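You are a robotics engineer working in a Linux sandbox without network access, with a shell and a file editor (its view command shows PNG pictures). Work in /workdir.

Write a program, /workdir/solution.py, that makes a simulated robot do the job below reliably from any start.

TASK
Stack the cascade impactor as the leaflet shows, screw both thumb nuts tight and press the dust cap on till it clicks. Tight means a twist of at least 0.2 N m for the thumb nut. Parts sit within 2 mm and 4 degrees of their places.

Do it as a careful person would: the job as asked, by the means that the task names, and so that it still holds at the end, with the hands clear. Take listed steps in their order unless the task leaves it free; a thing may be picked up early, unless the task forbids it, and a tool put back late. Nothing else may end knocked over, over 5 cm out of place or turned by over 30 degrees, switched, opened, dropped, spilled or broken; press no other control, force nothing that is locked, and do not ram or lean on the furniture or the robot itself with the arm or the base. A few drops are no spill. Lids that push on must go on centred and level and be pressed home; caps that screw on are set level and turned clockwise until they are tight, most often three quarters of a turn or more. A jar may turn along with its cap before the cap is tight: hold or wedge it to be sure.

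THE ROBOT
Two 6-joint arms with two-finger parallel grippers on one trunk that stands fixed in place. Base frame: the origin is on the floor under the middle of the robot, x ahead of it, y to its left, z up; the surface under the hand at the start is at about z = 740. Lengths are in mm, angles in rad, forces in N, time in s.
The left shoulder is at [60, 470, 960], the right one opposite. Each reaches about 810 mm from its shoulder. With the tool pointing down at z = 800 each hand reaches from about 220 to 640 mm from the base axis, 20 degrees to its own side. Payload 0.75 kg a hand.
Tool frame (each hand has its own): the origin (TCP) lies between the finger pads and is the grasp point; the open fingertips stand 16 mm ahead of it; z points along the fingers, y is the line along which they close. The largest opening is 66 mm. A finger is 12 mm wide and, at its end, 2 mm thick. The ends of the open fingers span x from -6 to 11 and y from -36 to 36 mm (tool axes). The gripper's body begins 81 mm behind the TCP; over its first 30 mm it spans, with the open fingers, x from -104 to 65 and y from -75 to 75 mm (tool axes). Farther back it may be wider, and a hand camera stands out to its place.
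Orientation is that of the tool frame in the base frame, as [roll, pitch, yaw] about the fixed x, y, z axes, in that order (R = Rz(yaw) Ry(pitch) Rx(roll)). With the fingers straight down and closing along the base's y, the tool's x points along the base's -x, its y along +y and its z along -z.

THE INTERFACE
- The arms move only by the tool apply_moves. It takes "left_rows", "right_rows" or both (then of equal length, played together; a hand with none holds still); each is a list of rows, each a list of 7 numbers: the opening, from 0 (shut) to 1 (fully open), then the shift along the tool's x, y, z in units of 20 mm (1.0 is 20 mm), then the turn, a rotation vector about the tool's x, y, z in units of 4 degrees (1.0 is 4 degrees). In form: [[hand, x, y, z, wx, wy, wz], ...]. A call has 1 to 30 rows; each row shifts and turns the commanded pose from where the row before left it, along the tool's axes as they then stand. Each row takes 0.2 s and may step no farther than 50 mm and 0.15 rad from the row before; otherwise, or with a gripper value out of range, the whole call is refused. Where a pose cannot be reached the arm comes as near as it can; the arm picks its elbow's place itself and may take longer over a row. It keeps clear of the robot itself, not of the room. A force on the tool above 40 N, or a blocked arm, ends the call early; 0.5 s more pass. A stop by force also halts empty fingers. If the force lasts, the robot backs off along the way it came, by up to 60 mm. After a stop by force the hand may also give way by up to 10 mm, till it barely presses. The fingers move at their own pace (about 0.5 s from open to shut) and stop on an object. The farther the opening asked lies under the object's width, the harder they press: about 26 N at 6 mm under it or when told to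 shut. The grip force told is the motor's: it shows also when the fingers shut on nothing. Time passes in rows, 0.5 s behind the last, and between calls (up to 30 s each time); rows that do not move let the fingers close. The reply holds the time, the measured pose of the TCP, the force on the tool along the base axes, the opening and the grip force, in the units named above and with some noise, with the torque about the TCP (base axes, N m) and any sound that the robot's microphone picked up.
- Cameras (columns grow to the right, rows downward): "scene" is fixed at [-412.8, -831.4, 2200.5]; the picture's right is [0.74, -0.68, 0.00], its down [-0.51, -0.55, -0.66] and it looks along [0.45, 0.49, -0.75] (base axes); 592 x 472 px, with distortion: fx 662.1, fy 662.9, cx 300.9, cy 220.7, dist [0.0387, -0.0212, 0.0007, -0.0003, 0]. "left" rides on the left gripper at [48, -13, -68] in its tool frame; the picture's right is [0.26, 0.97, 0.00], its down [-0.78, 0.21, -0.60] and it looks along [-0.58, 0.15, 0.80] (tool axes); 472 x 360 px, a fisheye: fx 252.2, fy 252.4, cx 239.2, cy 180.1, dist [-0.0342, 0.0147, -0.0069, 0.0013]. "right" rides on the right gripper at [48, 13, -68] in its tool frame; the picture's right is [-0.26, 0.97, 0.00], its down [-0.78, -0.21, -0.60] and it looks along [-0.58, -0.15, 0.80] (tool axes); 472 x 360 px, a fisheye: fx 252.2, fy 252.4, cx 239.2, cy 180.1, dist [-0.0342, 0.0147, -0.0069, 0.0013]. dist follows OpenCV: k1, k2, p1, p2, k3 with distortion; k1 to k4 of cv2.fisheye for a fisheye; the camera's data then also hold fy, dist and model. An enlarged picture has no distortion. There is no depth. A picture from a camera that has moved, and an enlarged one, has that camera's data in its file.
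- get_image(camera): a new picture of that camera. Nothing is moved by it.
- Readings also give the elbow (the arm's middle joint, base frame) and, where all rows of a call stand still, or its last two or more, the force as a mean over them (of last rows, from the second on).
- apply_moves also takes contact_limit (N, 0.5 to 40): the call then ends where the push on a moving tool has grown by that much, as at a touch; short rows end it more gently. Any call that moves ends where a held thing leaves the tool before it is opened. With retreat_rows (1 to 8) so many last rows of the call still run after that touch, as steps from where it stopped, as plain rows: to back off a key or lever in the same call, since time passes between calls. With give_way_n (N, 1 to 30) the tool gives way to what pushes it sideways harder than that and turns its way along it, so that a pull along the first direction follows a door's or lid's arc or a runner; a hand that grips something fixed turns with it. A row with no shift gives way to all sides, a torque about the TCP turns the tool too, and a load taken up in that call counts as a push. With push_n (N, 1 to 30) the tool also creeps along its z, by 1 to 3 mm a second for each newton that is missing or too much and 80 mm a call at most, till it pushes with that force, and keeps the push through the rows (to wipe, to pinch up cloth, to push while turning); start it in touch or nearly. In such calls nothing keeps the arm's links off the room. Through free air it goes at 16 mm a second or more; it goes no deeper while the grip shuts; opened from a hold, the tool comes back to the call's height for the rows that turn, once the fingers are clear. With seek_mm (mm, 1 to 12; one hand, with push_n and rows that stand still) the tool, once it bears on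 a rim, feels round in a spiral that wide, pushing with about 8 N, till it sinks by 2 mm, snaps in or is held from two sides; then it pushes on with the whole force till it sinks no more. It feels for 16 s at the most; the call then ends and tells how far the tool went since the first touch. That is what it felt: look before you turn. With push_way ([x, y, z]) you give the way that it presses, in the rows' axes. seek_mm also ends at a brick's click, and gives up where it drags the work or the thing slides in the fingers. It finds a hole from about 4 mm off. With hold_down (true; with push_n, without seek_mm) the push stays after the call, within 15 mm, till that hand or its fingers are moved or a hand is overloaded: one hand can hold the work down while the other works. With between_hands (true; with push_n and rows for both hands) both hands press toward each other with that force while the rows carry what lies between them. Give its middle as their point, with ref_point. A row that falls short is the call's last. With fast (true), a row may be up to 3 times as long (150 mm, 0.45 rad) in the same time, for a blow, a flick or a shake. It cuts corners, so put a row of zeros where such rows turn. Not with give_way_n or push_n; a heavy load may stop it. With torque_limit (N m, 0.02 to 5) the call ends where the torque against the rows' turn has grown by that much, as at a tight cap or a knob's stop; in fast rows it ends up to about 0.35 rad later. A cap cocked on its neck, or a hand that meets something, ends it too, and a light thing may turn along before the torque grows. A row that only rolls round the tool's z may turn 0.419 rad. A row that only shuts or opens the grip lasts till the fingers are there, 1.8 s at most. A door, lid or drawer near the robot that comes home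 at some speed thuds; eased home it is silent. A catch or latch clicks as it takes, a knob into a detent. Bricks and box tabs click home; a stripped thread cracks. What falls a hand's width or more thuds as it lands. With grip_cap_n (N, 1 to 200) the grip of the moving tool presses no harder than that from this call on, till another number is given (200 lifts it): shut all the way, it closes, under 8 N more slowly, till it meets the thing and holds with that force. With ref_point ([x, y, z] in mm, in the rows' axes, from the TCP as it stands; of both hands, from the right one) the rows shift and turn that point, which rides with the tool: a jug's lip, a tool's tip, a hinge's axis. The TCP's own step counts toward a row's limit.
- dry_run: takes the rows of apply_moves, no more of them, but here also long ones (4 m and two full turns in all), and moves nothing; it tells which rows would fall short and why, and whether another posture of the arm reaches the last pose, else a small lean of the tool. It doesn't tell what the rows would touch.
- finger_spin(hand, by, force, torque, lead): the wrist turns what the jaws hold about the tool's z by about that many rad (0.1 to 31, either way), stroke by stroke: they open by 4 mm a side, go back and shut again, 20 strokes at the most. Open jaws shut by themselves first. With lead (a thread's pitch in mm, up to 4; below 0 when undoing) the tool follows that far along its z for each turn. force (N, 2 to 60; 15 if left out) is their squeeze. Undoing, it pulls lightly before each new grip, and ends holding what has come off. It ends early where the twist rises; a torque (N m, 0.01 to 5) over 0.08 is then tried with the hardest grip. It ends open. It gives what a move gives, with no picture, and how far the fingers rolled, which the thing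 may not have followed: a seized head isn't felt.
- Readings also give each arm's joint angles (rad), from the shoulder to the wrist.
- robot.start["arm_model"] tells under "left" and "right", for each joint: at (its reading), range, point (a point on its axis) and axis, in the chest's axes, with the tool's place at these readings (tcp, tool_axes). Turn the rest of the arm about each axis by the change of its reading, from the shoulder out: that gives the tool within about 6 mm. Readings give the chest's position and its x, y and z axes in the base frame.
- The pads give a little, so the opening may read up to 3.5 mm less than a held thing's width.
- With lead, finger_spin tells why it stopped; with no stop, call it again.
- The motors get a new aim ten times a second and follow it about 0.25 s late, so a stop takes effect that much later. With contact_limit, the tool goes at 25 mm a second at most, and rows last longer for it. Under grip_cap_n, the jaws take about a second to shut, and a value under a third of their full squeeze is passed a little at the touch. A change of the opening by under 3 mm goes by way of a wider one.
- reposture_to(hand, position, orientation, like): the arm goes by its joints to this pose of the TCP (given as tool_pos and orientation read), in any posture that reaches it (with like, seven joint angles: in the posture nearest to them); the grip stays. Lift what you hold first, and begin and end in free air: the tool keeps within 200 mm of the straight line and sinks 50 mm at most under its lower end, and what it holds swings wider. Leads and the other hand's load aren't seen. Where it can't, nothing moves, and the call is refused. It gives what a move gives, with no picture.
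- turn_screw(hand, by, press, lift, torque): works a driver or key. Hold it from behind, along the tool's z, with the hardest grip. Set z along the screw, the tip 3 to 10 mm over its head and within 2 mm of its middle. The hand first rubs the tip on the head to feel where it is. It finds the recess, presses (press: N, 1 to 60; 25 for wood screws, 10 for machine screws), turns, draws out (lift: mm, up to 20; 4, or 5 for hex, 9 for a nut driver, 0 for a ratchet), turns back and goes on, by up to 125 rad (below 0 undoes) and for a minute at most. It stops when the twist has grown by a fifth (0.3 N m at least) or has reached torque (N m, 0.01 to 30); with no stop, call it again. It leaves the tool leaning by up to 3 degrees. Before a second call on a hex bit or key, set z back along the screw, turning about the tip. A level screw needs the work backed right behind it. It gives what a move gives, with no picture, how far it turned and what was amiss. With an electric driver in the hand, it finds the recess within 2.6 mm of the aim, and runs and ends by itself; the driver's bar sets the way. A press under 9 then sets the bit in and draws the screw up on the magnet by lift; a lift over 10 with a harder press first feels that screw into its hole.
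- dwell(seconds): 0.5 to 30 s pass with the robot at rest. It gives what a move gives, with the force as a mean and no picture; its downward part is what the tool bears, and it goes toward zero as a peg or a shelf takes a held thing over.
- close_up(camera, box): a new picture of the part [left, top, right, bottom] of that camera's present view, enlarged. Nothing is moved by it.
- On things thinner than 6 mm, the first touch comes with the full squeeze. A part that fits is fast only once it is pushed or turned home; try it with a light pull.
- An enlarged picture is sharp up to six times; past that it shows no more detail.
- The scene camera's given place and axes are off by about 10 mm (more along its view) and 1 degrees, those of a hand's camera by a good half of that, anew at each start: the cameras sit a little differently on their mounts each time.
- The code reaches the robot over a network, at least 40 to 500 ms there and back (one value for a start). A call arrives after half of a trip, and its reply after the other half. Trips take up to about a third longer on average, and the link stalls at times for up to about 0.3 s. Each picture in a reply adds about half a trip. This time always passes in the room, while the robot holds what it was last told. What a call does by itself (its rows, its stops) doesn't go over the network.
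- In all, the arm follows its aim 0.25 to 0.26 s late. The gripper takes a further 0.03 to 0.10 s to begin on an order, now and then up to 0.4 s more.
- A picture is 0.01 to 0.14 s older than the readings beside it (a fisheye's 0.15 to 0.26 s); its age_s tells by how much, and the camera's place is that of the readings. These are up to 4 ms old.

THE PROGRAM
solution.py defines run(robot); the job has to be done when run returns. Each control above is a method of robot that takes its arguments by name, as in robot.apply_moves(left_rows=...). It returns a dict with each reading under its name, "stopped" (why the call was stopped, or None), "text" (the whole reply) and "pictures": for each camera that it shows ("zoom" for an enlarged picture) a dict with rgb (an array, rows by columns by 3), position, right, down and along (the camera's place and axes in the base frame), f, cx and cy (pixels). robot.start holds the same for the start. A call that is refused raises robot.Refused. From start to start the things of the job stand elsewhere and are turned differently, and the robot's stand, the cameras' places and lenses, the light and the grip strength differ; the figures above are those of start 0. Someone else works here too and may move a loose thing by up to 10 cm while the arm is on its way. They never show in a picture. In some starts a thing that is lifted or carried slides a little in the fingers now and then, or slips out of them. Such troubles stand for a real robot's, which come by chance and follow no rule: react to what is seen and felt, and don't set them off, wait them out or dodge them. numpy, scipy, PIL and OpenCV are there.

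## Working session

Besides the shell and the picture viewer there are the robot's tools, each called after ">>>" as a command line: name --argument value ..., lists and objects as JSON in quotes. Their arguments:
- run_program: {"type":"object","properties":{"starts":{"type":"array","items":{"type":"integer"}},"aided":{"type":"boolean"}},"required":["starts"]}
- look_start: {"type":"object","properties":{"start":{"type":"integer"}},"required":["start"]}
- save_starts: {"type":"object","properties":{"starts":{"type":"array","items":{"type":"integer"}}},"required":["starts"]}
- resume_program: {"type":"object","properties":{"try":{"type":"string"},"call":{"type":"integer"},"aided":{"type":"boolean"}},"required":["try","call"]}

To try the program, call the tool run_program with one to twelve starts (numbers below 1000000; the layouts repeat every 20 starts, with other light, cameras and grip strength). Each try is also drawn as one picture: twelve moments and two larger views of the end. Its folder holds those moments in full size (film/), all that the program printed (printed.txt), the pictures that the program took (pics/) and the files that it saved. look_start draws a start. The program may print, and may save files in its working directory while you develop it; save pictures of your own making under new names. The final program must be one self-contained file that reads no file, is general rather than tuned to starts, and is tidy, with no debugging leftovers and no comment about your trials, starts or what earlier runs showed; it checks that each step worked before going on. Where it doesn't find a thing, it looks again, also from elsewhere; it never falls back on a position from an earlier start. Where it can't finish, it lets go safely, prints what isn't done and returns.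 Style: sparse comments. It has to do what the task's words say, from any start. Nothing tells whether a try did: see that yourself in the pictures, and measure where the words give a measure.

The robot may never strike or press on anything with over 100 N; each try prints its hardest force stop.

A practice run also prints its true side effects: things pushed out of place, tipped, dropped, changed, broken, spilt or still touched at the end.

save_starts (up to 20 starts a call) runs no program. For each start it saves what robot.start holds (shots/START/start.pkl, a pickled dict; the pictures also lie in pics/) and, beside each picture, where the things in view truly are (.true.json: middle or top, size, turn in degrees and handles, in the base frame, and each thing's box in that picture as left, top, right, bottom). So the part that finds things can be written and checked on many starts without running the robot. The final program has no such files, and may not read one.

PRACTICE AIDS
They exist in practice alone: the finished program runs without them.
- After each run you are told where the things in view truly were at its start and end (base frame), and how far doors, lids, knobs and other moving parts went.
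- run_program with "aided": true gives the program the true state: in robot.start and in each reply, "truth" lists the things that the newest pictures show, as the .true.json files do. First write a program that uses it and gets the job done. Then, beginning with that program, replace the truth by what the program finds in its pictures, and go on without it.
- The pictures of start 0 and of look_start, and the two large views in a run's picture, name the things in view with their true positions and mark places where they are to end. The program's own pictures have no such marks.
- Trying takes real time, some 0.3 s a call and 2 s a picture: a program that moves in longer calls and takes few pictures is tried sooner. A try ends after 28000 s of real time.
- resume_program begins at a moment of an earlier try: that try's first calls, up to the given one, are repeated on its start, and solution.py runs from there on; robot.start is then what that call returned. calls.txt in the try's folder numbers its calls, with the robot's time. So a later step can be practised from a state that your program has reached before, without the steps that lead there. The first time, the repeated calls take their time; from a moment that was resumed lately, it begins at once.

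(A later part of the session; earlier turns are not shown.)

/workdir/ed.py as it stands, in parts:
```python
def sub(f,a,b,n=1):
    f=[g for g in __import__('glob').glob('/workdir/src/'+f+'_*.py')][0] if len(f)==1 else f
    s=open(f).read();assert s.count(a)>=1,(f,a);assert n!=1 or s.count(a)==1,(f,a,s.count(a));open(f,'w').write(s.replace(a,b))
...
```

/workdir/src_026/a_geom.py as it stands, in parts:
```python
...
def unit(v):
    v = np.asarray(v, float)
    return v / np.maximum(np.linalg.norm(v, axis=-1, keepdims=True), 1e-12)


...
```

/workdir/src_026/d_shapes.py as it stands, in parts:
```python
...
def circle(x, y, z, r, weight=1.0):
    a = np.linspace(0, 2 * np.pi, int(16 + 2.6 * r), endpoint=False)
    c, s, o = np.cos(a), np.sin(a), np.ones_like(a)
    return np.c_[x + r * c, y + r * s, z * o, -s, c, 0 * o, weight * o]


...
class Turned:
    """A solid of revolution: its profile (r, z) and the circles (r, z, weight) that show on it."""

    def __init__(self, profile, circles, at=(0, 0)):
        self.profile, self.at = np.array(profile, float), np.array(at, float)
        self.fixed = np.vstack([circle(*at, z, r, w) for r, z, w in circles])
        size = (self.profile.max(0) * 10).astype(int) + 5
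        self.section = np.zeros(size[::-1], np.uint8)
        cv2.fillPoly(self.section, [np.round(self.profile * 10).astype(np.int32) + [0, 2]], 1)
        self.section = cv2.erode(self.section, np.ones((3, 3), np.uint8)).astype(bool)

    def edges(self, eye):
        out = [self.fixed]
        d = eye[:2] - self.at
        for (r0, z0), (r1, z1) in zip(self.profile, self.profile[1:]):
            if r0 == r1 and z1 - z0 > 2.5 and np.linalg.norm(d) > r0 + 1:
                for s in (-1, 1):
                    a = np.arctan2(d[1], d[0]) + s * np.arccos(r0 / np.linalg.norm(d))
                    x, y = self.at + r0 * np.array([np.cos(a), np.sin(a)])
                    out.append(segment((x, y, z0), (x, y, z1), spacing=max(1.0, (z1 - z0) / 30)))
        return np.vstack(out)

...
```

```bash
cd /workdir && cat src/k_*.py
```

```text
from j_hand import *

# Where each hand looks from: x, y outward, z, heading inward, lean.
OUTLOOKS = np.array([(380, 440, 1000, 1.5, -0.45), (420, 330, 1000, 1.2, -0.3), (300, 300, 1000, 1.6, -0.3),
                     (410, 170, 1010, 1.4, -0.2), (310, 120, 1010, 1.6, -0.15), (360, 30, 1020, 1.5, 0.0)])
OUTLOOK_SHIFTS = [(0, 0, 0, 0, 0), (15, -20, -10, -0.15, 0.08), (-15, 40, -10, 0.1, -0.1)]
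# A part's place on the base (along the rods' line, height) and how far above it the part first engages.
Step = namedtuple('Step', 'name along level entry')
STEPS = [Step('filter holder', 0, 35, SPIGOT), Step('collection plate', 0, 46, SPIGOT),
         Step('blue stage', 0, 57, SPIGOT), Step('collection plate', 0, 71, SPIGOT),
         Step('green stage', 0, 82, SPIGOT), Step('collection plate', 0, 96, SPIGOT),
         Step('yellow stage', 0, 107, SPIGOT), Step('collection plate', 0, 121, SPIGOT),
         Step('red stage', 0, 132, SPIGOT), Step('inlet cone', 0, 146, SPIGOT), Step('yoke bar', 0, 169, 32),
         Step('thumb nut', -ROD_OFFSET, 178, 11), Step('thumb nut', ROD_OFFSET, 178, 11), Step('dust cap', 0, 191, 10)]
Transfer = namedtuple('Transfer', 'cost thing take put')
Stand = namedtuple('Stand', 'cost hand pose sight q')
MIDDLE_LEAN, QUARTER = np.radians(8), np.pi / 2


def swing(take, put):
    """How far a load tips on the way between two postures."""
    side = take.hand.arm.side
    upright = forward(side, take.q)[2, :3]
    return np.arccos(min(forward(side, (take.q + put.q) / 2)[2, :3] @ upright, 1))


def transfers(thing, takes, puts):
    return [Transfer(take.cost + put.cost + 8 * swing(take, put) + joint_distance(take.q, put.q) / 400, thing, take, put)
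            for take in takes for put in puts]


def faces(grasp, sense, thing, T):
    return bool(not thing.sideways or sense * np.cos(grasp.heading - yaw_of(T)) > 0)


def next_tip(tip):
    """A part that lies on its head is first put on its side."""
    return QUARTER if tip > 2.25 else 0.0


def approach(G, step, hand):
    """Rings come in between the rods; other parts wait to one side, where they do not hide their place."""
    if step.entry == SPIGOT:
        return backed(G, 62, step.entry + 14)
    return backed(G, 0, TUBE_TOP + 13 - step.level) @ frame(None, (0, 25 * hand.arm.outward, 0))


def rate_delivery(G, step, hand, least=1.5, margin=0.03):
    cloud = hand.cloud(KINDS[step.name].width + 4)
    return hand.rate([approach(G, step, hand), backed(G, 0, step.entry + 9), G], cloud, (), least, margin)


class Bench:
    """Finds the parts on the table and gets them into a hand."""

    def __init__(self, robot):
        self.robot, self.world = robot, World()
        self.hands = [Hand(Arm(side, robot, self.world)) for side in SHOULDER]
        self.tours, self.shoves, self.part = 0, [], None

    def make_room(self, hand=None):
        for other in self.hands:
            if other is hand:
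                hand.arm.resync()
            else:
                other.park()

    def tour(self):
        """Pictures of the whole table, each time from somewhat different places."""
        views, outlooks = [], OUTLOOKS + OUTLOOK_SHIFTS[self.tours % len(OUTLOOK_SHIFTS)]
        for hand in self.hands:
            arm, own = hand.arm, []
            arm.opening = FULL_GAP
            for x, y, z, heading, lean in outlooks:
                arm.follow([inverse(arm.side, frame(leaning(-heading * arm.outward, lean), (x, y * arm.outward, z)))], 35.0)
                own.append(arm.look())
            arm.follow([arm.rest], 35.0)
            if not self.tours:
                self.world.find_mount(own)
            views += own
        for view in views:
            self.world.mask_fingers(view)
        self.tours += 1
        return views

    def prepare(self):
        for hand in self.hands:
            hand.arm.reposture(hand.arm.rest)
        self.world.survey(self.tour())
        for _ in range(2):
            if not all(thing.known for thing in self.world.things):
                self.world.review(self.tour())

    def go_round(self, point, leans, count):
        """Faces a point with a camera from several directions in turn; yields the hand that bears it."""
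        options, chosen = [], []
        for hand, heading, lean in itertools.product(self.hands, np.radians(range(0, 360, 15)), np.radians(leans)):
            camera = frame(leaning(heading, lean)) @ self.world.mount[hand.arm.side]
            T = frame(leaning(heading, lean), point - apply(camera, (0, 0, 185)))
            cost, q = hand.rate([T, T], hand.cloud(FULL_GAP), least=15.0)
            options.append(Stand(cost, hand, T, camera[:3, 2], q))
        while len(chosen) < count and cheapest(options):
            best, *others = cheapest(options)
            chosen.append(best)
            options = [o._replace(cost=o.cost + 12 * (o.sight @ best.sight) ** 4) for o in others]
        for stand in sorted(chosen, key=lambda stand: (stand.hand.goal is None, stand.hand.arm.side, stand.q[5])):
            self.make_room(stand.hand)
            stand.hand.arm.opening = FULL_GAP
            stand.hand.travel(stand.pose)
            yield stand.hand

    def find(self, thing, points):
        """Looks closely at one point after another till the part is found."""
        for point in points:
            views = []
            for hand in self.go_round(point, (-25, -5, 15), 4):
                hand.look()
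                views.append(hand.view)
            if views and self.world.examine(views, thing, point):
                return True
        return False

    def seat(self, step):
        return self.world.pose(self.world.base) @ frame(None, (step.along, 0, step.level))

    def deliveries(self, hand, step, lean):
        seat, found = self.seat(step), []
        if step.entry == SPIGOT:
            turns = [side + skew for side in (-90, 90) for skew in (0, -5, 5, -10, 10, -15, 15)]
        else:
            turns = range(0, 360, 180 if step.name == 'yoke bar' else 10)
        for heading in yaw_of(seat) + np.radians(turns):
            cost, q = rate_delivery(grip_pose(KINDS[step.name], seat[:3, 3], heading, lean), step, hand)
            found.append(Grasp(cost + 6 * lean**2 * (step.entry != SPIGOT), hand, heading, lean, q))
        return cheapest(found)[:4]

    def ways_in(self, step, ring_leans=(47, 52, 57)):
        leans = ring_leans if step.entry == SPIGOT else (0, 12, 24, 35, 45)
        found = [self.deliveries(hand, step, lean) for hand in self.hands for lean in np.radians(leans)]
        return [puts for puts in found if puts]

    def ways_off(self, thing, T):
        for leans, rolls in (((-30, 0, 25, 45), [0]), (range(-40, 51, 10), [0, -0.11, 0.11])):
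            found = [hand.grasps(thing, T, lean, rolls)[:6] for hand in self.hands for lean in np.radians(leans)]
            if any(found):
                return sorted((takes for takes in found if takes), key=lambda takes: takes[0].cost)[:6]
        return []

    def direct(self, thing, T, ways):
        return cheapest(t for puts in ways for t in transfers(thing, puts[0].hand.grasps(thing, T, puts[0].lean), puts))[:1]

    def across(self, thing, ways, spot):
        return cheapest(t for takes in ways for t in transfers(thing, takes, takes[0].hand.grasps(thing, spot, takes[0].lean)))[:1]

    def free_spots(self, thing):
        """Poses on the mat with room around them, nearest to the thing first."""
        world = self.world
        P = np.array([(x, y, TABLE + 7) for x in np.arange(280, world.leaflet[0, 3] - 50, 20) for y in range(-360, 361, 20)])
        room = np.minimum(world.room(thing, P), world.leaflet[0, 3] - P[:, 0]) - thing.kind.radius
        merit = np.where(room > 12, 6 * np.minimum(room, 45) - np.linalg.norm(P - world.pose(thing)[:3, 3], axis=1), -np.inf)
        while merit.max() > -np.inf:
            x, y, _ = P[merit.argmax()]
            merit[np.linalg.norm(P[:, :2] - (x, y), axis=1) < 35] = -np.inf
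            for yaw in thing.yaws(45):
                yield frame(rot_z(yaw), (x, y, TABLE))

    def relay(self, thing, ways, limit, twice=True):
        """A move across the table that leaves the thing better placed for these ways on, or the first of two such."""
        fair = min(puts[0].cost for puts in ways) + 3.5
        takes = self.ways_off(thing, self.world.pose(thing)) if limit > fair else []
        best, goals = None, []
        for spot in self.free_spots(thing):
            if not takes or limit < fair:
                break
            for onward in self.direct(thing, spot, ways):
                goals.append((onward.cost, spot))
                for move in self.across(thing, takes, spot) if onward.cost < limit else []:
                    best, limit = (move, spot), onward.cost - 0.5
        if limit == np.inf and goals and twice:
            beyond_reach = self.ways_off(thing, min(goals, key=lambda goal: goal[0])[1])
            return self.relay(thing, beyond_reach, limit, False) if beyond_reach else None
        return best

    def next_move(self, step, things):
        """A transfer and its spot on the table, which is None where the part can go straight in."""
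        ways = self.ways_in(step)
        plans = cheapest(t for thing in things for t in self.direct(thing, self.world.pose(thing), ways))
        for thing in things if ways else []:
            relay = self.relay(thing, ways, plans[0].cost - 4 if plans else np.inf)
            if relay:
                return relay
        return (plans[0], None) if plans else None

    def pushes(self, far):
        """Ways to push the base by one of its sides into free room, with the pose that it then has."""
        world, base = self.world, self.world.base
        T = world.pose(base)
        for k in range(4):
            heading = yaw_of(T) + k * np.pi / 2
            way = rot_z(heading)[:, 0]
            after, found = frame(None, far * way) @ T, []
            room = [SLAB.distance(apply(inv(after), world.pose(t)[:3, 3])) - t.kind.radius
                    for t in world.on_table() if t is not base]
            room.append(-apply(inv(world.leaflet) @ after, outline_points([SLAB]))[:, 0].max())
            for hand, lean in itertools.product(self.hands, np.radians((25, 35, 45, 52)) if min(room) > 8 else []):
                G, cloud = push_pose(T, heading, lean), hand.cloud(PUSH_GAP)
                cost, q = hand.rate([backed(G, 30, 40), backed(G, 10, 0)], cloud)
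                found.append(Grasp(cost + hand.rate([G, backed(G, -far - 12, 0)], cloud, [base])[0], hand, heading, lean, q))
            yield from ((push, after) for push in cheapest(found)[:1])

    def make_way(self, step, things):
        """Pushes the base aside where that brings a part within reach."""
        world, base, helpful = self.world, self.world.base, []
        state = world.x.copy()
        for far, push, after in [(far, *option) for far in (45.0, 90.0) for option in self.pushes(far)]:
            world.x[base.slot][:2] = after[:2, 3]
            found = self.next_move(step, things)
            helpful += [(push.cost + found[0].cost + far / 45, push, far)] if found else []
        world.x = state
        if not helpful:
            raise Setback(f'no way to bring the {step.name} to its place')
        _, push, far = min(helpful, key=lambda option: option[0])
        self.make_room(push.hand)
        self.shoves.append((push.heading, world.pose(base)))
        push.hand.shove(push, far)

    def push_back(self):
        while self.shoves:
            heading, before = self.shoves[-1]
            far = difference(self.world.pose(self.world.base), before)[:3] @ rot_z(heading)[:, 0]
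            for push, _ in list(self.pushes(far)) if far > 12 else []:
                if np.cos(push.heading - heading) < -0.7:
                    self.make_room(push.hand)
                    push.hand.shove(push, far)
            self.shoves.pop()

    def take(self, transfer):
        hand, self.part = transfer.take.hand, transfer.thing
        self.make_room(hand)
        note('==', transfer.thing.name, hand.arm.side, np.array([transfer.cost, transfer.take.cost, transfer.put.cost]), np.degrees([transfer.take.heading, transfer.put.heading, transfer.put.lean, transfer.take.roll, swing(transfer.take, transfer.put)]))  # dev
        hand.pick(transfer.thing, transfer.take)

    def ways_round(self, thing, T, after):
        """Grasps from which a hand can tip a part toward this angle, with the sense and size of the change in lean."""
        found, spare = [], max(QUARTER + after - thing.tip, 0.01)
        for hand, sense, start in itertools.product(self.hands, (1, -1), np.arange(0, spare, 0.39)):
            for take in hand.grasps(thing, T, MIDDLE_LEAN + sense * (start - QUARTER / 2))[:2]:
                pitch = np.arctan2(abs(np.sin(thing.tip) * np.cos(take.heading - yaw_of(T))), np.cos(thing.tip))
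                if faces(take, sense, thing, T):
                    found.append((take, sense, min(pitch - after, QUARTER)))
        return sorted(found, key=lambda way: way[0].cost)[:6]

    def righting(self, thing):
        """A transfer and its spot that tip a fallen part up, or else move it to where a hand can do so."""
        T, before = self.world.pose(thing), (thing.tip, thing.floor)
        for after in (next_tip(thing.tip), thing.tip):
            takes, moves = self.ways_round(thing, T, after), []
            thing.lay(after)
            for spot in self.free_spots(thing) if takes else []:
                onward = [way[0].cost for way in self.ways_round(thing, spot, next_tip(after))[:1]] if after else [0]
                for cost, (take, sense, turn) in itertools.product(onward, takes):
                    for put in take.hand.grasps(thing, spot, take.lean + sense * turn):
                        total = cost + take.cost + put.cost + joint_distance(take.q, put.q) / 400
                        moves += [(Transfer(total, thing, take, put), spot)] * faces(put, sense, thing, spot)
                if any(move.cost < 6 + len(moves) / 40 for move, _ in moves):
                    break
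            thing.lay(*before)
            if moves:
                return min(moves, key=lambda m: m[0].cost)
        raise Setback(f'no way to stand the {thing.name} up')

    def put_aside(self, hand):
        arm, thing = hand.arm, hand.arm.load
        self.world.put(thing, arm.pose @ arm.grip, 3.0)
        held = Grasp(0.0, hand, heading_of(arm.pose), hand.lean, arm.q)
        moves = [(move, spot) for spot in itertools.islice(self.free_spots(thing), 24)
                 for move in self.across(thing, [[held]], spot)]
        if not moves:
            raise Setback(f'no free place for the {thing.name}')
        move, spot = min(moves, key=lambda m: m[0].cost)
        hand.set_down(move.put, spot)

    def fetch(self, step):
        """Picks up a part for this step, handing it on over the table where that helps."""
        things = [thing for thing in self.world.named(step.name) if thing.loose]
        if not self.world.base.known:
            raise Setback('the base is not in sight')
        for _ in range(10):
            for thing in things:
                if (thing.doubtful or not thing.known) and not self.find(thing, self.world.traces(thing)):
                    raise Setback(f'the {step.name} is not in sight')
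            fallen = [thing for thing in things if thing.fallen]
            plan = self.righting(fallen[0]) if fallen else self.next_move(step, things)
            if plan is None:
                self.make_way(step, things)
                continue
            move, spot = plan
            self.take(move)
            if spot is None:
                return move.put
            move.put.hand.set_down(move.put, spot)
        raise Setback(f'the {step.name} does not get within reach')
```

```bash
cd /workdir && cat src/l_*.py
```

```text
from k_job import *
from harness import save  # dev

STROKE_STEP, THREAD_LEAD = np.radians(7.5), 1.25 / (2 * np.pi)
NUT_RUN, STRAIGHT = 7.0, 1.2
TRIES = 7
# Shifts of the tool (y outward) for a second view of a peg, best first.
SECOND_LOOKS = [(0, 45, -55), (20, 45, -35), (20, 35, -15), (30, 0, -45), (-25, 0, -25), (30, 0, -10)]


class Job(Bench):
    """Builds the impactor step by step."""

    def __init__(self, robot):
        super().__init__(robot)
        self.done, self.mounted = 0, False

    def watch_base(self, hand):
        self.world.unsettle(self.world.base, 0.7)
        if hand.look(self.world.base):
            return True
        self.world.unsettle(self.world.base, 3.0)
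        note('BASE NOT SEEN')  # dev
        return self.world.confirm(hand.view, self.world.base)

    def find_base(self, hand):
        if not self.watch_base(hand):
            raise Setback('the base is not where it was')
        return hand.view

    def sight(self, step, views, solids):
        """A part's seat as these of the base's solids alone show it in the pictures, and whether they showed."""
        world, seen = self.world, False
        T, slack = world.pose(world.base), spread((1.0, 1.0, 0.5), (0.0003, 0.0003, 0.007))
        for view in views:
            view.pose = world.camera(view)
            world.block(view, world.base, solids)
            fit = view.fit(solids, T, slack, widths=(4, 3, 2, 1.5, 1, 1))
            note('sight', round(fit.match, 2), fit.points, difference(fit.pose, world.pose(world.base)) * [1, 1, 1, 1e3, 1e3, 1e3])  # dev
            if fit.match > 0.38:
                T, seen = fit.pose, True
                slack = np.linalg.inv(np.linalg.inv(slack) + fit.information) + spread(0.2, 0.0003)
        return T @ frame(None, (step.along, 0, step.level)), seen

    def come_near(self, step, put):
        """Brings the load beside its place; gives the pictures taken there, for a peg from two sides."""
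        hand, arm, views = put.hand, put.hand.arm, []

        def near():
            return approach(hand.carrying(self.seat(step), put), step, hand)

        if step.entry != SPIGOT:
            cloud = hand.cloud(arm.gap, arm.load, arm.grip)
            for x, y, z in SECOND_LOOKS:
                far = near() @ frame(None, (x, y * arm.outward, z))
                if hand.rate([far, near()], cloud, least=7.0)[0] < 9:
                    hand.travel(far)
                    views += [hand.view for seen in [self.watch_base(hand)] if seen]
                    break
        hand.travel(near())
        if not self.watch_base(hand) and not views:
            raise Setback('the base is not where it was')
        if rate_delivery(hand.carrying(self.seat(step), put), step, hand, 0.3, 0.0)[0] == np.inf:
            raise Setback(f'the {step.name} has slid too far in the fingers')
        if arm.pose[2, 3] < near()[2, 3] - 4:
            arm.glide(near())
        return views + [hand.view]

    def lower(self, put, seat, start, end):
        """Lines the load up just above `start` and lowers it to `end`; tells how high above the seat it stays."""
        hand, arm = put.hand, put.hand.arm
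        G = hand.carrying(seat, put)
        arm.glide(backed(G, 0, start + 2.5))
        arm.settle(backed(G, 0, start + 2.5), np.array([0.6, 0.6, 2.0]))
        note('above', difference(arm.pose, G) * [1, 1, 1, 1e3, 1e3, 1e3], arm.force)  # dev
        arm.glide(backed(G, 0, end), 2.0)
        note('down', difference(arm.pose, G) * [1, 1, 1, 1e3, 1e3, 1e3], arm.force)  # dev
        return (arm.pose @ arm.grip)[2, 3] - seat[2, 3]

    def stack(self, step, put):
        """Sets a ring into the one below. Rings have play, so each is drawn toward the base's axis."""
        hand, arm, world = put.hand, put.hand.arm, self.world
        views = self.come_near(step, put)
        for _ in range(4):
            arm.glide(backed(hand.carrying(self.seat(step), put), 0, step.entry + 9), 6.0)
            self.watch_base(hand)
            views.append(hand.view)
            mouth, seen = self.sight(step, views, world.rings[-1:] or world.rigid)
            if not seen:
                raise Setback('the top of the stack is not in sight')
            to_axis = difference(self.sight(step, views, world.rigid)[0], mouth) * [1, 1, 0, 0, 0, 0]
            height = self.lower(put, nudge(mouth, np.clip(to_axis, -0.6, 0.6)), step.entry, -1)
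            if height < step.entry - 1.3:
                centred = hand.carrying(nudge(mouth, np.clip(to_axis, -1.5, 1.5)), put)
                arm.settle(backed(centred, 0, height - 0.5), np.array([0.9, 0.9, 4.0]), 2)
                note('centred', to_axis[:2], difference(arm.pose, centred)[:3])  # dev
                return
            views = []
        raise Setback(f'the {step.name} does not go in')

    def slip_over(self, step, put, pegs):
        """Brings the load down over pegs: (solids, height at which the load meets them, how far it must go on)."""
        hand, arm = put.hand, put.hand.arm
        for ahead in (0, 0, 1.5, -1.5):
            views, shift = self.come_near(step, put), frame(None, ahead * rot_z(put.heading)[:, 0])
            seats = [shift @ self.sight(step, views, solids)[0] for solids, _, _ in pegs]
            arm.glide(backed(hand.carrying(seats[0], put), 0, step.entry + 8))
            if all(self.lower(put, seat, top, top - depth - 5.5) < top - depth for seat, (_, top, depth) in zip(seats, pegs)):
                return seats[-1]
            arm.glide(backed(hand.carrying(seats[0], put), 0, TUBE_TOP + 10 - step.level), 3.0)
        raise Setback(f'the {step.name} does not go on')

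    def insert(self, step, put):
        tube = self.world.rings[-1:]
        if step.name == 'yoke bar':
            seat = self.slip_over(step, put, [(tube, step.entry, 3), (RODS, ROD_TOP - step.level, 3)])
            put.hand.arm.glide(backed(put.hand.carrying(seat, put), 0, 1), 3.0)
        elif step.name == 'thumb nut':
            self.slip_over(step, put, [([RODS[step.along > 0]], step.entry, 2.2)])
        elif step.name == 'dust cap':
            self.slip_over(step, put, [(tube, step.entry, 4)])
        else:
            self.stack(step, put)

    def mount(self, step):
        """Puts a part in its place and lets go; takes it up again where it is seen to sit high or askew."""
        put = self.fetch(step)
        hand, arm = put.hand, put.hand.arm
        for other in self.hands:
            other.arm.clicked = False
        for _ in range(3):
            self.insert(step, put)
            away = backed(hand.carrying(self.seat(step), put), 60 * (step.entry == SPIGOT), step.entry + 14)
            self.mounted = True
            hand.release()
            self.watch_base(hand)
            seen = hand.between_fingers(self.part, arm.grip)
            if seen is None:
                raise Setback(f'the {step.name} is not seen in its place')
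            T = arm.pose @ seen
            x, y, z = (inv(self.seat(step)) @ T)[:3, 3] - NUT_RUN * (step.name == 'thumb nut') * UP
            note('seat', (inv(self.seat(step)) @ T)[:3, 3], np.degrees(T[:2, 2]))  # dev
            if z < 2 + 1.5 * (step.name == 'dust cap') and np.hypot(x, y) < 4.5 and tilt(T) < 0.02 + 0.8 / self.part.kind.radius:
                arm.glide(away, 8.0)
                return
            hand.close_on(self.part, T)
            self.mounted = False
            arm.glide(backed(arm.pose, 0, step.entry + 12), 3.0)
            hand.look()
        raise Setback(f'the {step.name} does not sit in its place')

    def strokes(self, step):
        """The hand, lean and run of headings (clockwise) that turn a nut best."""
        kind, place, found = KINDS[step.name], self.seat(step)[:3, 3], []
        headings = -STROKE_STEP * np.arange(round(2 * np.pi / STROKE_STEP))
        for hand, lean in itertools.product(self.hands, np.radians((0, 10, 20, 30, 40))):
            cloud = hand.cloud(kind.width + 9)
            poses = [grip_pose(kind, place, heading, lean) for heading in headings]
            rated = 2 * [hand.rate([backed(G, 0, 29), G], cloud) for G in poses]
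            for count, k in itertools.product((7, 10, 13, 17, 21), range(len(headings))):
                costs, postures = zip(*rated[k:k + count])
                if max(costs) < np.inf and np.abs(np.diff(postures, axis=0)).max() < 3 * STROKE_STEP:
                    cost = np.mean(costs) + 8 * lean + 50 / count
                    found.append(Grasp(cost, hand, headings[k] + headings[:count], lean, postures[0]))
        if not found:
            raise Setback('no hand can turn the thumb nut')
        return cheapest(found)[0]

    def screw(self, step):
        plan, nut = self.strokes(step), self.part
        hand, arm, headings = plan.hand, plan.hand.arm, plan.heading
        first = headings[0]
        note('screw', arm.side, np.degrees([plan.lean, headings[0], headings[-1]]))  # dev
        self.make_room(hand)
        place = home = self.seat(step)[:3, 3] + NUT_RUN * UP

        def pose(heading, up=0.0):
            return grip_pose(nut.kind, place + up * UP, heading, plan.lean)

        def find():
            self.find_base(hand)
            expected = frame(None, np.r_[self.seat(step)[:2, 3], place[2]])
            seen = hand.between_fingers(nut, inv(arm.pose) @ expected)
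            if seen is None:
                raise Setback('the thumb nut is not seen on its stud')
            seen = (arm.pose @ seen)[:3, 3]
            note('nut', seen - self.seat(step)[:3, 3], seen - home, arm.trim * 1e3)  # dev
            # Aim a little toward where the nut first stood, or the loose base wanders with the strokes.
            return seen + np.clip(0.3 * (home - seen), -1, 1) * [1, 1, 0]

        arm.opening = nut.kind.width + 9
        hand.travel(pose(first, 22))
        place, snug, proofs = find(), False, 0
        for _ in range(int(16 * np.pi / np.ptp(headings)) + 8):
            arm.resync()
            arm.settle(pose(first), np.array([0.8, 0.8, 1.5]), 3)
            if snug:
                twist = hand.wring(nut, [pose(first - a) for a in np.radians(np.arange(0, 43, 3))])
                snug, proofs = twist > SNUG - 0.06, (proofs + 1) * (twist > TIGHT)
            else:
                low = place[2] - self.seat(step)[2, 3] < 2.2
                snug = hand.turn(nut, [pose(h, (h - first) * THREAD_LEAD) for h in headings[1:]], low)
            hand.loosen(nut)
            if proofs == 2:
                arm.glide(backed(arm.pose, 0, 25))
                return
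            turned = (first + 0.5 - heading_of(arm.pose)) % (2 * np.pi) - 0.5
            arm.sweep([pose(first - a) for a in np.linspace(turned, 0, int(abs(turned) / STROKE_STEP) + 3)])
            place = find()
        raise Setback('the thumb nut does not get tight')

    def press_home(self, step):
        """Pushes on the cap with the shut fingers till it clicks."""
        puts = cheapest(puts[0] for puts in self.ways_in(step))
        if not puts:
            raise Setback('no hand can press the dust cap')
        put, cap = puts[0], self.part
        hand, arm, R = put.hand, put.hand.arm, leaning(put.heading, put.lean)
        tip = np.array([FINGER[0, 2] if put.lean else PAD[0], 0, FINGERTIP])

        def touch(up):
            return frame(R, self.seat(step)[:3, 3] + (cap.kind.height + up) * UP - R @ tip)

        self.make_room(hand)
        hand.travel(touch(14))
        self.find_base(hand)
        arm.opening = 4.0
        arm.glide(touch(5))
        arm.settle(touch(5), np.array([0.8, 0.8, 2.0]))
        arm.glide(touch(0), 2.0)
        q, point = arm.q, apply(arm.pose, tip)
        for force in range(8, 57, 4):
            arm.press(q, point, force)
            note('press', force, arm.force, arm.pose[:3, 3] - self.world.tool(arm.side, q)[:3, 3], arm.clicked)  # dev
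            if arm.force[2] > (12 if any(h.arm.clicked for h in self.hands) else 31):
                break
        arm.press(arm.q, point, 0)
        arm.glide(touch(20))
        if not any(h.arm.clicked for h in self.hands):
            raise Setback('the dust cap does not click')

    def draw_in(self, step, rings, offset):
        """Takes a ring of the stack lightly between the fingers and moves it back by this offset."""
        for put in cheapest(puts[0] for puts in self.ways_in(step, (57, 66, 75)))[:1]:
            hand, arm, kind = put.hand, put.hand.arm, KINDS[step.name]
            note('draw', step.name, arm.side, np.degrees([put.heading, put.lean]))  # dev
            self.make_room(hand)
            arm.opening = kind.width + 6
            hand.travel(backed(grip_pose(kind, self.seat(step)[:3, 3], put.heading, put.lean), 62, 0))
            place = self.sight(step, [self.find_base(hand)], rings)[0][:3, 3]
            there, home = (grip_pose(kind, place - share * offset, put.heading, put.lean) for share in (0, 1))
            arm.settle(backed(there, 28, 0), np.array([1.0, 1.0, 2.0]), 3)
            arm.settle(there, np.array([1.0, 1.0, 2.0]), 2)
            home = nudge(home, difference(arm.pose, there) * np.r_[0, 0, 1, 1, 1, 1])
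            arm.opening = kind.width - 2.5
            arm.play()
            arm.settle(home, np.array([0.6, 0.6, 3.0]), 3)
            note('drawn', difference(arm.pose, home)[:3], arm.gap)  # dev
            for room in (1, 5):
                arm.opening = kind.width + room
                arm.play()
            arm.glide(backed(arm.pose, 60, 0), 6.0)

    def straighten(self):
        """Rings have play and wander as the base is jolted; those that stand out are drawn back to the axis."""
        world = self.world
        for _ in range(3):
            views = [self.find_base(hand) for hand in self.go_round(self.seat(STEPS[5])[:3, 3], (15, 30), 3)]
            groups = [world.rings[k - 1:k + 2] for k in range(1, 9)]
            axis, *places = (self.sight(STEPS[0], views, solids)[0][:3, 3] * [1, 1, 0] for solids in (world.rigid, *groups))
            k = np.linalg.norm(places - axis, axis=1).argmax()
            note('bow', *(places - axis)[:, :2])  # dev
            if np.linalg.norm(places[k] - axis) < STRAIGHT:
                return
            self.draw_in(STEPS[k + 1], groups[k], places[k] - axis)

    def recover(self):
        """Empties the hands, draws them back and looks at the whole table again."""
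        for hand in self.hands:
            if hand.goal is not None:
                hand.shunned += (hand.goal,)
            hand.back_out()
            if hand.arm.load:
                self.put_aside(hand)
        self.make_room()
        for hand in self.hands:
            hand.arm.trim = np.zeros(6)
            hand.arm.reposture(hand.arm.rest)
        for thing in self.world.things:
            thing.loose = not thing.built_in
        self.world.review(self.tour())
        if self.part and self.part.loose and self.part.doubtful:
            self.account_for(self.part, STEPS[self.done])

    def account_for(self, part, step):
        """Looks for the part last handled, which may have fallen, and notes whether it is in its place."""
        seat, traces = [apply(self.seat(step), part.waist)], self.world.traces(part)
        if self.find(part, seat + traces if self.mounted else traces + seat):
            outline = apply(inv(self.seat(step)) @ self.world.pose(part), outline_points(part.solids))
            stray = distance(KINDS[step.name].solids, outline).max()
            note('stray', stray)  # dev
            self.mounted = stray < 3.5 + NUT_RUN * (step.name == 'thumb nut')
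        if self.mounted:
            part.lay(0.0)
            part.loose, part.doubtful = False, True

    def assemble(self, step):
        if not self.mounted:
            self.mount(step)
        if step.name == 'thumb nut':
            self.screw(step)
        elif step.name == 'dust cap':
            self.press_home(step)
        self.world.build_in(self.part, (step.along, 0, step.level))
        self.mounted = False

    def persist(self, action, *arguments):
        """Does something, after a setback anew; tells whether it worked."""
        for hand in self.hands:
            hand.shunned = ()
        for attempt in range(TRIES):
            try:
                if attempt and self.world.leaflet is not None:
                    self.recover()
                action(*arguments)
                return True
            except (Setback, self.robot.Refused) as trouble:
                print(f'Setback: {trouble}')
                note('SETBACK', trouble)  # dev
                save(self, 'x')  # dev
        return False

    def withdraw(self):
        for hand in self.hands:
            try:
                if hand.arm.load:
                    hand.back_out()
                    self.put_aside(hand)
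                hand.park()
            except (Setback, self.robot.Refused) as trouble:
                print(trouble)

    def work(self):
        save(self, 0)  # dev
        while self.done < len(STEPS) and self.persist(self.assemble, STEPS[self.done]):
            self.done += 1
            save(self, self.done)  # dev
            if self.done == len(STEPS):
                self.persist(self.push_back)
            if self.world.yoke:
                self.persist(self.straighten)
        self.withdraw()


def run(robot):
    job = Job(robot)
    if job.persist(job.prepare):
        job.work()
    left = ', '.join(step.name for step in STEPS[job.done:])
    print(f'Not done: {left}.' if left else 'The impactor is stacked, both nuts are tight and the cap is on.')
```

```bash
cd /workdir && cat ed.py tmp/seat9.py tmp/ex5.py; diff src_025/d_shapes.py src/d_shapes.py; cat harness.py
```

```text
def sub(f,a,b,n=1):
    f=[g for g in __import__('glob').glob('/workdir/src/'+f+'_*.py')][0] if len(f)==1 else f
    s=open(f).read();assert s.count(a)>=1,(f,a);assert n!=1 or s.count(a)==1,(f,a,s.count(a));open(f,'w').write(s.replace(a,b))
def between(f,a,z,b):
    "replaces from the start of a up to the start of z"
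    f=__import__('glob').glob('/workdir/src/'+f+'_*.py')[0]
    s=open(f).read();assert s.count(a)==1,(a,s.count(a));i=s.index(a);j=s.index(z,i);open(f,'w').write(s[:i]+b+s[j:])
import sys,glob,pickle;sys.path[:0]=['/workdir/'+sys.argv[1],'/workdir']
import j_hand
from l_fit import *
M=[];j_hand.note=lambda *a,**k:M.append(a[1]);bad=[];ms=[]
for d,n,(name,grip),side,gap,mount,pose,pic in pickle.load(open('tmp/seats.pkl','rb')):
    v=EdgeView(pic);v.side,v.gap=side,gap;W=World();W.mount[side]=mount;W.mask_fingers(v)
    h=Hand.__new__(Hand);h.view,h.world=v,W;h.arm=type('A',(),dict(gap=0,pose=pose@inv(mount)))
    T=h.between_fingers(W.named(name)[0],grip);ms.append(max(M[-1]))
    t=99 if T is None else tilt(pose@inv(mount)@T)
    if t>.02+.8/KINDS[name].radius:bad.append((d,n,name[:4],round(np.degrees(t),1).item(),M[-1]))
print(sys.argv[1],len(bad),np.percentile(ms,[1,10,50]),*bad,sep='\n')
import glob,re,collections
o=collections.defaultdict(list)
for d in sorted(glob.glob('runs/026*')):
    L=open(d+'/out.txt').read().split('\n')
    for a,b in zip(L,L[1:]):
        if ' examine ' in a:
            name=re.search('examine (.*?) \[',a)[1];f=eval(a[a.index('[('):])
            alt=next((m for t,_,m in f if abs(t-f[0][0])>25),0)
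            o[name.split()[-1]].append((f[0][2],f"{d[-4:]}:{a.split()[0]}:t{f[0][0]}:{f[0][2]}/{alt}"))
for k,v in o.items():print(k,len(v),[x[1] for x in sorted(v)][:(16 if k!='cap' else 99)][-22:], max(v)[0])
157c157
<     return [Turned([(0, 0), (19.5, 0), (20.5, 1), (20.5, SPIGOT), (24.5, SPIGOT), (25, SPIGOT + 0.5), (25, h - 0.5),
---
>     return [Turned([*UNDERSIDE, (24.5, SPIGOT), (25, SPIGOT + 0.5), (25, h - 0.5),
160c160
<                     (21, h - 5.5, 0.3), (19.6, 0, 0.7), *[(r, h - 5.5, 1) for r in marks]])]
---
>                     (21, h - 5.5, 0.3), (19.6, 0, 0.7), *[(r, h - 5.5, 1) for r in marks], *UNDER_CIRCLES])]
163a164,165
> UNDERSIDE = [(0, 0), (19.5, 0), (20.5, 1), (20.5, SPIGOT)]
> UNDER_CIRCLES = [(17, 0, 1.5), (20.6, SPIGOT - 0.1, 0.3)]
173,175c175,177
<     'cone': [Turned([(0, 0), (19.5, 0), (20.5, 1), (20.5, SPIGOT), (25, SPIGOT), (25, 14.2), (19, 17.5), (13, 20.7),
<                      (7, 24), (7, 54), (6, 55), (0, 55)], [(25, SPIGOT, 0.7), (25, 14.2, 1), (6.7, 54.3, 1)])],
<     'nut': [Turned([(4.3, 0), (7.9, 0), (7.9, 5.8), (13.4, 5.8), (13.3, 14.2), (12.6, 15), (4.3, 15)],
---
>     'cone': [Turned([*UNDERSIDE, (25, SPIGOT), (25, 14.2), (19, 17.5), (13, 20.7), (7, 24), (7, 54), (6, 55), (0, 55)],
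>                     [(25, SPIGOT, 0.7), (25, 14.2, 1), (6.7, 54.3, 1), *UNDER_CIRCLES])],
>     'nut': [Turned([(4.3, 0), (7.9, 0), (7.9, 5.8), (13.4, 5.8), (13.4, 14.2), (12.6, 15), (4.3, 15)],
177,178c179,180
<     'cap': [Turned([(0, 0), (10, 0), (10, 13.8), (8.8, 15), (0, 15)],
<                    [(7.2, 0, 1), (10, 0, 1), (9.8, 14.2, 0.7), (9.2, 15.1, 0.4)])],
---
>     'cap': [Turned([(0, 11), (7.2, 11), (7.2, 0), (10, 0), (10, 13.8), (8.8, 15), (0, 15)],
>                    [(7.1, 10.9, 1), (7.4, 0, 1), (10, 0, 1), (9.8, 14.2, 0.7), (9.2, 15.1, 0.4)])],
import pickle,time
class Logged:
    def __init__(self,robot):
        self._r=robot;self.start=robot.start;self.Refused=robot.Refused;self.n=0;CUR[0]=self;self._f=open('log.pkl','wb')
        self._put(dict(n=0,name='start',kw={},r=dict(robot.start)))
    def _put(self,d):
        d['wall']=time.time();pickle.dump(d,self._f);self._f.flush()
    def __getattr__(self,name):
        if name.startswith('_'):raise AttributeError(name)
        fn=getattr(self._r,name)
        def call(**kw):
            r=self.last=fn(**kw);self.n+=1
            self._put(dict(n=self.n,name=name,kw=kw,r=dict(r)))
            return r
        return call
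def readlog(d):
    out=[]
    with open(d+'/log.pkl','rb') as f:
        while 1:
            try:out.append(pickle.load(f))
            except (EOFError,pickle.UnpicklingError):return out
CUR=[None]
def note(*a,view=None,hand=None):
    import numpy as np
    r=CUR[0]
    if r is None:
        print(*a);return
    with np.printoptions(precision=1,suppress=True,linewidth=220):
        with open('out.txt','a') as f:print(r.n,*a,file=f)
    if view is not None:
        w=hand.world
        with open('looks.pkl','ab') as f:
            pickle.dump(dict(n=r.n,side=view.side,q=view.q,gap=view.gap,pose=view.pose,mount=w.mount[view.side],
              things=[(t.name,w.pose(t)) for t in w.on_table()],stack=[(getattr(s,'name',None),s.pose) for s in w.base.solids[4:]],
              load=(hand.arm.load.name,hand.arm.grip) if hand.arm.load else None),f)
class P(pickle.Pickler):
    def persistent_id(self,o):return 'robot' if isinstance(o,Logged) else None
    def reducer_override(self,o):
        n=type(o).__name__
        if n=='Plan':return int,()
        if n=='EdgeView':return mkview,(dict(rgb=o.rgb,f=o.f[0],fy=o.f[1],cx=o.c[0],cy=o.c[1],dist=o.dist,right=[1,0,0],down=[0,1,0],along=[0,0,1],position=[0,0,0]),),{k:v for k,v in vars(o).items() if k not in('rgb','smooth','grain','inside')}
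        return NotImplemented
def mkview(pic):
    import e_fit
    return e_fit.EdgeView(pic)
def save(job,tag):
    with open(f'state_{tag}_{CUR[0].n}.pkl','wb') as f:P(f).dump(job)
def restore(path,robot=None):
    u=pickle.Unpickler(open(path,'rb'));u.persistent_load=lambda pid:robot
    return u.load()
```

```bash
cd /workdir && export OMP_NUM_THREADS=1 && python - <<'E'
from ed import *
sub('d','''    """A solid of revolution: its profile (r, z) and the circles (r, z, weight) that show on it."""

    def __init__(self, profile, circles, at=(0, 0)):
        self.profile, self.at = np.array(profile, float), np.array(at, float)
        self.fixed = np.vstack([circle(*at, z, r, w) for r, z, w in circles])
''','''    """A solid of revolution: its profile (r, z) and the circles (r, z, weight) that show on it, or only from beneath."""

    def __init__(self, profile, circles, at=(0, 0), beneath=()):
        self.profile, self.at = np.array(profile, float), np.array(at, float)
        self.fixed = np.vstack([circle(*at, z, r, w) for r, z, w in circles])
        self.beneath = [circle(*at, z, r, w) for r, z, w in beneath]
''')
sub('d',"        out = [self.fixed]\n","        out = [self.fixed, *self.beneath] if unit(eye)[2] < -0.35 else [self.fixed]\n")
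sub('d',"for r in marks], *UNDER_CIRCLES])]","for r in marks]], beneath=UNDER_CIRCLES)]")
sub('d',"(6.7, 54.3, 1), *UNDER_CIRCLES])]","(6.7, 54.3, 1)], beneath=UNDER_CIRCLES)]")
E
time python tmp/seat9.py src
```

```text
src
2
[0.47 0.51 0.61]
('024_start18', 255, 'red ', 4.0, [0.44, 0.49, 0.48])
('025_start32', 121, 'coll', 4.5, [0.42, 0.47, 0.42])
real	0m51.477s
user	0m47.516s
sys	0m0.913s
```

```bash
cd /workdir && cat tmp/bw.py; python tmp/bw.py 'runs/02[456]*' 2>&1 | cut -c1-260 | tail -50; ls runs/026_*/state_ex* | wc -l; df -h . | tail -1
```

```text
import glob,re,sys,numpy as np
for d in sorted(x for a in sys.argv[1:] for x in glob.glob(f'runs/{a}*')):
    o=[];bad=0
    for l in open(d+'/out.txt'):
        w=l.split()
        v=[np.array(x.split(),float) for x in re.findall(r'\[([-0-9. e+]*)\]',l)]
        if w[1]=='bow':o.append(f'{w[0]}:B{max(np.linalg.norm(x) for x in v):.1f}')
        if w[1]=='draw':o.append(f'{"L" if "left" in l else "R"}{v[0][1]:.0f}')
        if w[1]=='drawn':o.append(str(v[0][:2]))
        if w[1]=='screw':o.append('|screw|')
        if w[1]=='seat' and abs(v[1]).max()>3:bad+=1
    print(d[5:],'tilted',bad,*o)
163
/dev/vda        252G   14G   68G  17% /
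```

```bash
cd /workdir && python tmp/bw.py 025 026_start3 2>&1 | cut -c1-260 | tail -50; cat sm.py; ls runs | tail -20
```

```text
025_start1000 tilted 0
025_start11 tilted 0 419:B2.0 L75 [ 0.7 -0.1] 440:B1.1 |screw| 671:B1.1 |screw| 889:B1.3 L75 [0.6 0.6] 909:B1.0 956:B1.2 L75 [0.  0.3] 975:B1.1
025_start1107 tilted 0
025_start1209 tilted 0
025_start13 tilted 0 367:B0.6 |screw| 579:B1.3 587:B1.2 |screw| 824:B2.6 L75 [-0.1 -2.9] 848:B2.6 L75 [ 0.3 -2.2] 871:B2.3 L75 [ 0.3 -1.9] 947:B2.0 R75 [ 1. -1.] 968:B1.3 R75 [ 1.6 -1.1] 988:B1.0
025_start14 tilted 0 466:B1.3 R66 [ 0.5 -0.3] 487:B2.4 L75 [-0.2  0.4] 509:B1.4 L75 [0.7 0.4] |screw| 704:B1.7 L75 [ 0.4 -0.5] 729:B1.4 L75 [ 0.4 -0.4] 750:B1.3 L75 [1.1 0. ] |screw| 992:B1.2 1037:B1.3 L75 [1.3 0.9] 1060:B1.3 L75 [0.5 0.5] 1083:B1.3 L75 [0.6 0
025_start16 tilted 0 527:B1.5 R75 [0.3 0.4] 550:B0.7 |screw| 742:B0.8 |screw| 956:B0.8 1004:B0.7
025_start23 tilted 0 470:B2.4 L75 [-0.1 -0.8] 490:B1.0 |screw| 702:B0.8 |screw| 902:B0.9 944:B0.9
025_start28 tilted 0 315:B1.6 L75 [0.3 0.4] 336:B0.7 |screw| 566:B2.3 L75 [ 0.3 -1.7] 586:B2.1 L75 [-0.3 -0.8] 608:B1.6 L75 [ 0.3 -0.9] |screw| 839:B1.5 L75 [0.6 0.1] 859:B1.4 L75 [0.8 0.3] 879:B1.2 L75 [0.8 0.2] 940:B1.4 L75 [ 0.5 -0.2] 957:B1.6 L75 [-0.5 -0.
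025_start29 tilted 0 364:B1.6 L75 [1.7 1. ] 384:B1.7 L75 [ 0.9 -0.7] 406:B1.5 |screw| 619:B1.5 L75 [ 0.5 -0.2] 640:B1.5 L75 [ 0.2 -1.3] 661:B1.2 L75 [ 0.8 -0.7] |screw| 882:B0.7 926:B1.2 932:B1.2 938:B1.1
025_start32 tilted 1 334:B1.2 |screw| 543:B1.4 549:B1.2 L75 [-0.3 -0.7] 570:B1.0 |screw| 851:B1.1 896:B1.5 L75 [-0.2  0.2] 915:B1.3 L75 [0.4 0.4] 935:B1.0
025_start37 tilted 0 375:B1.2 L75 [ 0.1 -0.4] 394:B0.7 |screw| 597:B0.8 |screw| 895:B1.9 L75 [1.6 1.3] 915:B1.2 L75 [1.3 0.4] 937:B1.1 985:B0.9
026_start3004 tilted 2
026_start3010 tilted 5 629:B1.5 L75 [-0.4 -0.4] 652:B1.5 L75 [-0.2 -0.3] 677:B1.1 |screw| 952:B1.8 L75 [2.3 0.9] 976:B1.8 L75 [2.6 1.2] 1002:B1.9 L75 [1.9 0.8] |screw| |screw| 1262:B2.0 L75 [2.1 1. ] 1286:B1.8 L75 [1.9 1.1] 1314:B1.9 L75 [1.8 0.7]
# sm.py RUN : short summary of each try of a run
import sys,glob,re
from harness import readlog
for d in sorted(glob.glob(f'/workdir/runs/{sys.argv[1]}*'),key=lambda d:int(d.split('start')[-1])):
    try:o=open(d+'/out.txt').read().split('\n')
    except Exception as e:print(d,e);continue
    L=readlog(d);c=lambda k:sum(k in l for l in o)
    print('##',d.split('/')[-1],'calls',len(L),'wall %.0f'%(L[-1]['wall']-L[0]['wall']),'picks',c(' == '),'downs',c(' down '),'seats',c(' seat '),'wrings',c(' wring '),[(x['n'],x['r']['heard']) for x in L if x['r'].get('heard')])
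    for l in o:
        if re.search('SETBACK|STOP|BASE NOT|review|found',l):print('  ',re.sub(r"review .* lost",'lost',l)[:170])
025_start1000
025_start11
025_start1107
025_start1209
025_start13
025_start14
025_start16
025_start23
025_start28
025_start29
025_start32
025_start37
026_start2000
026_start2005
026_start2008
026_start2012
026_start2016
026_start2019
026_start3004
026_start3010
```

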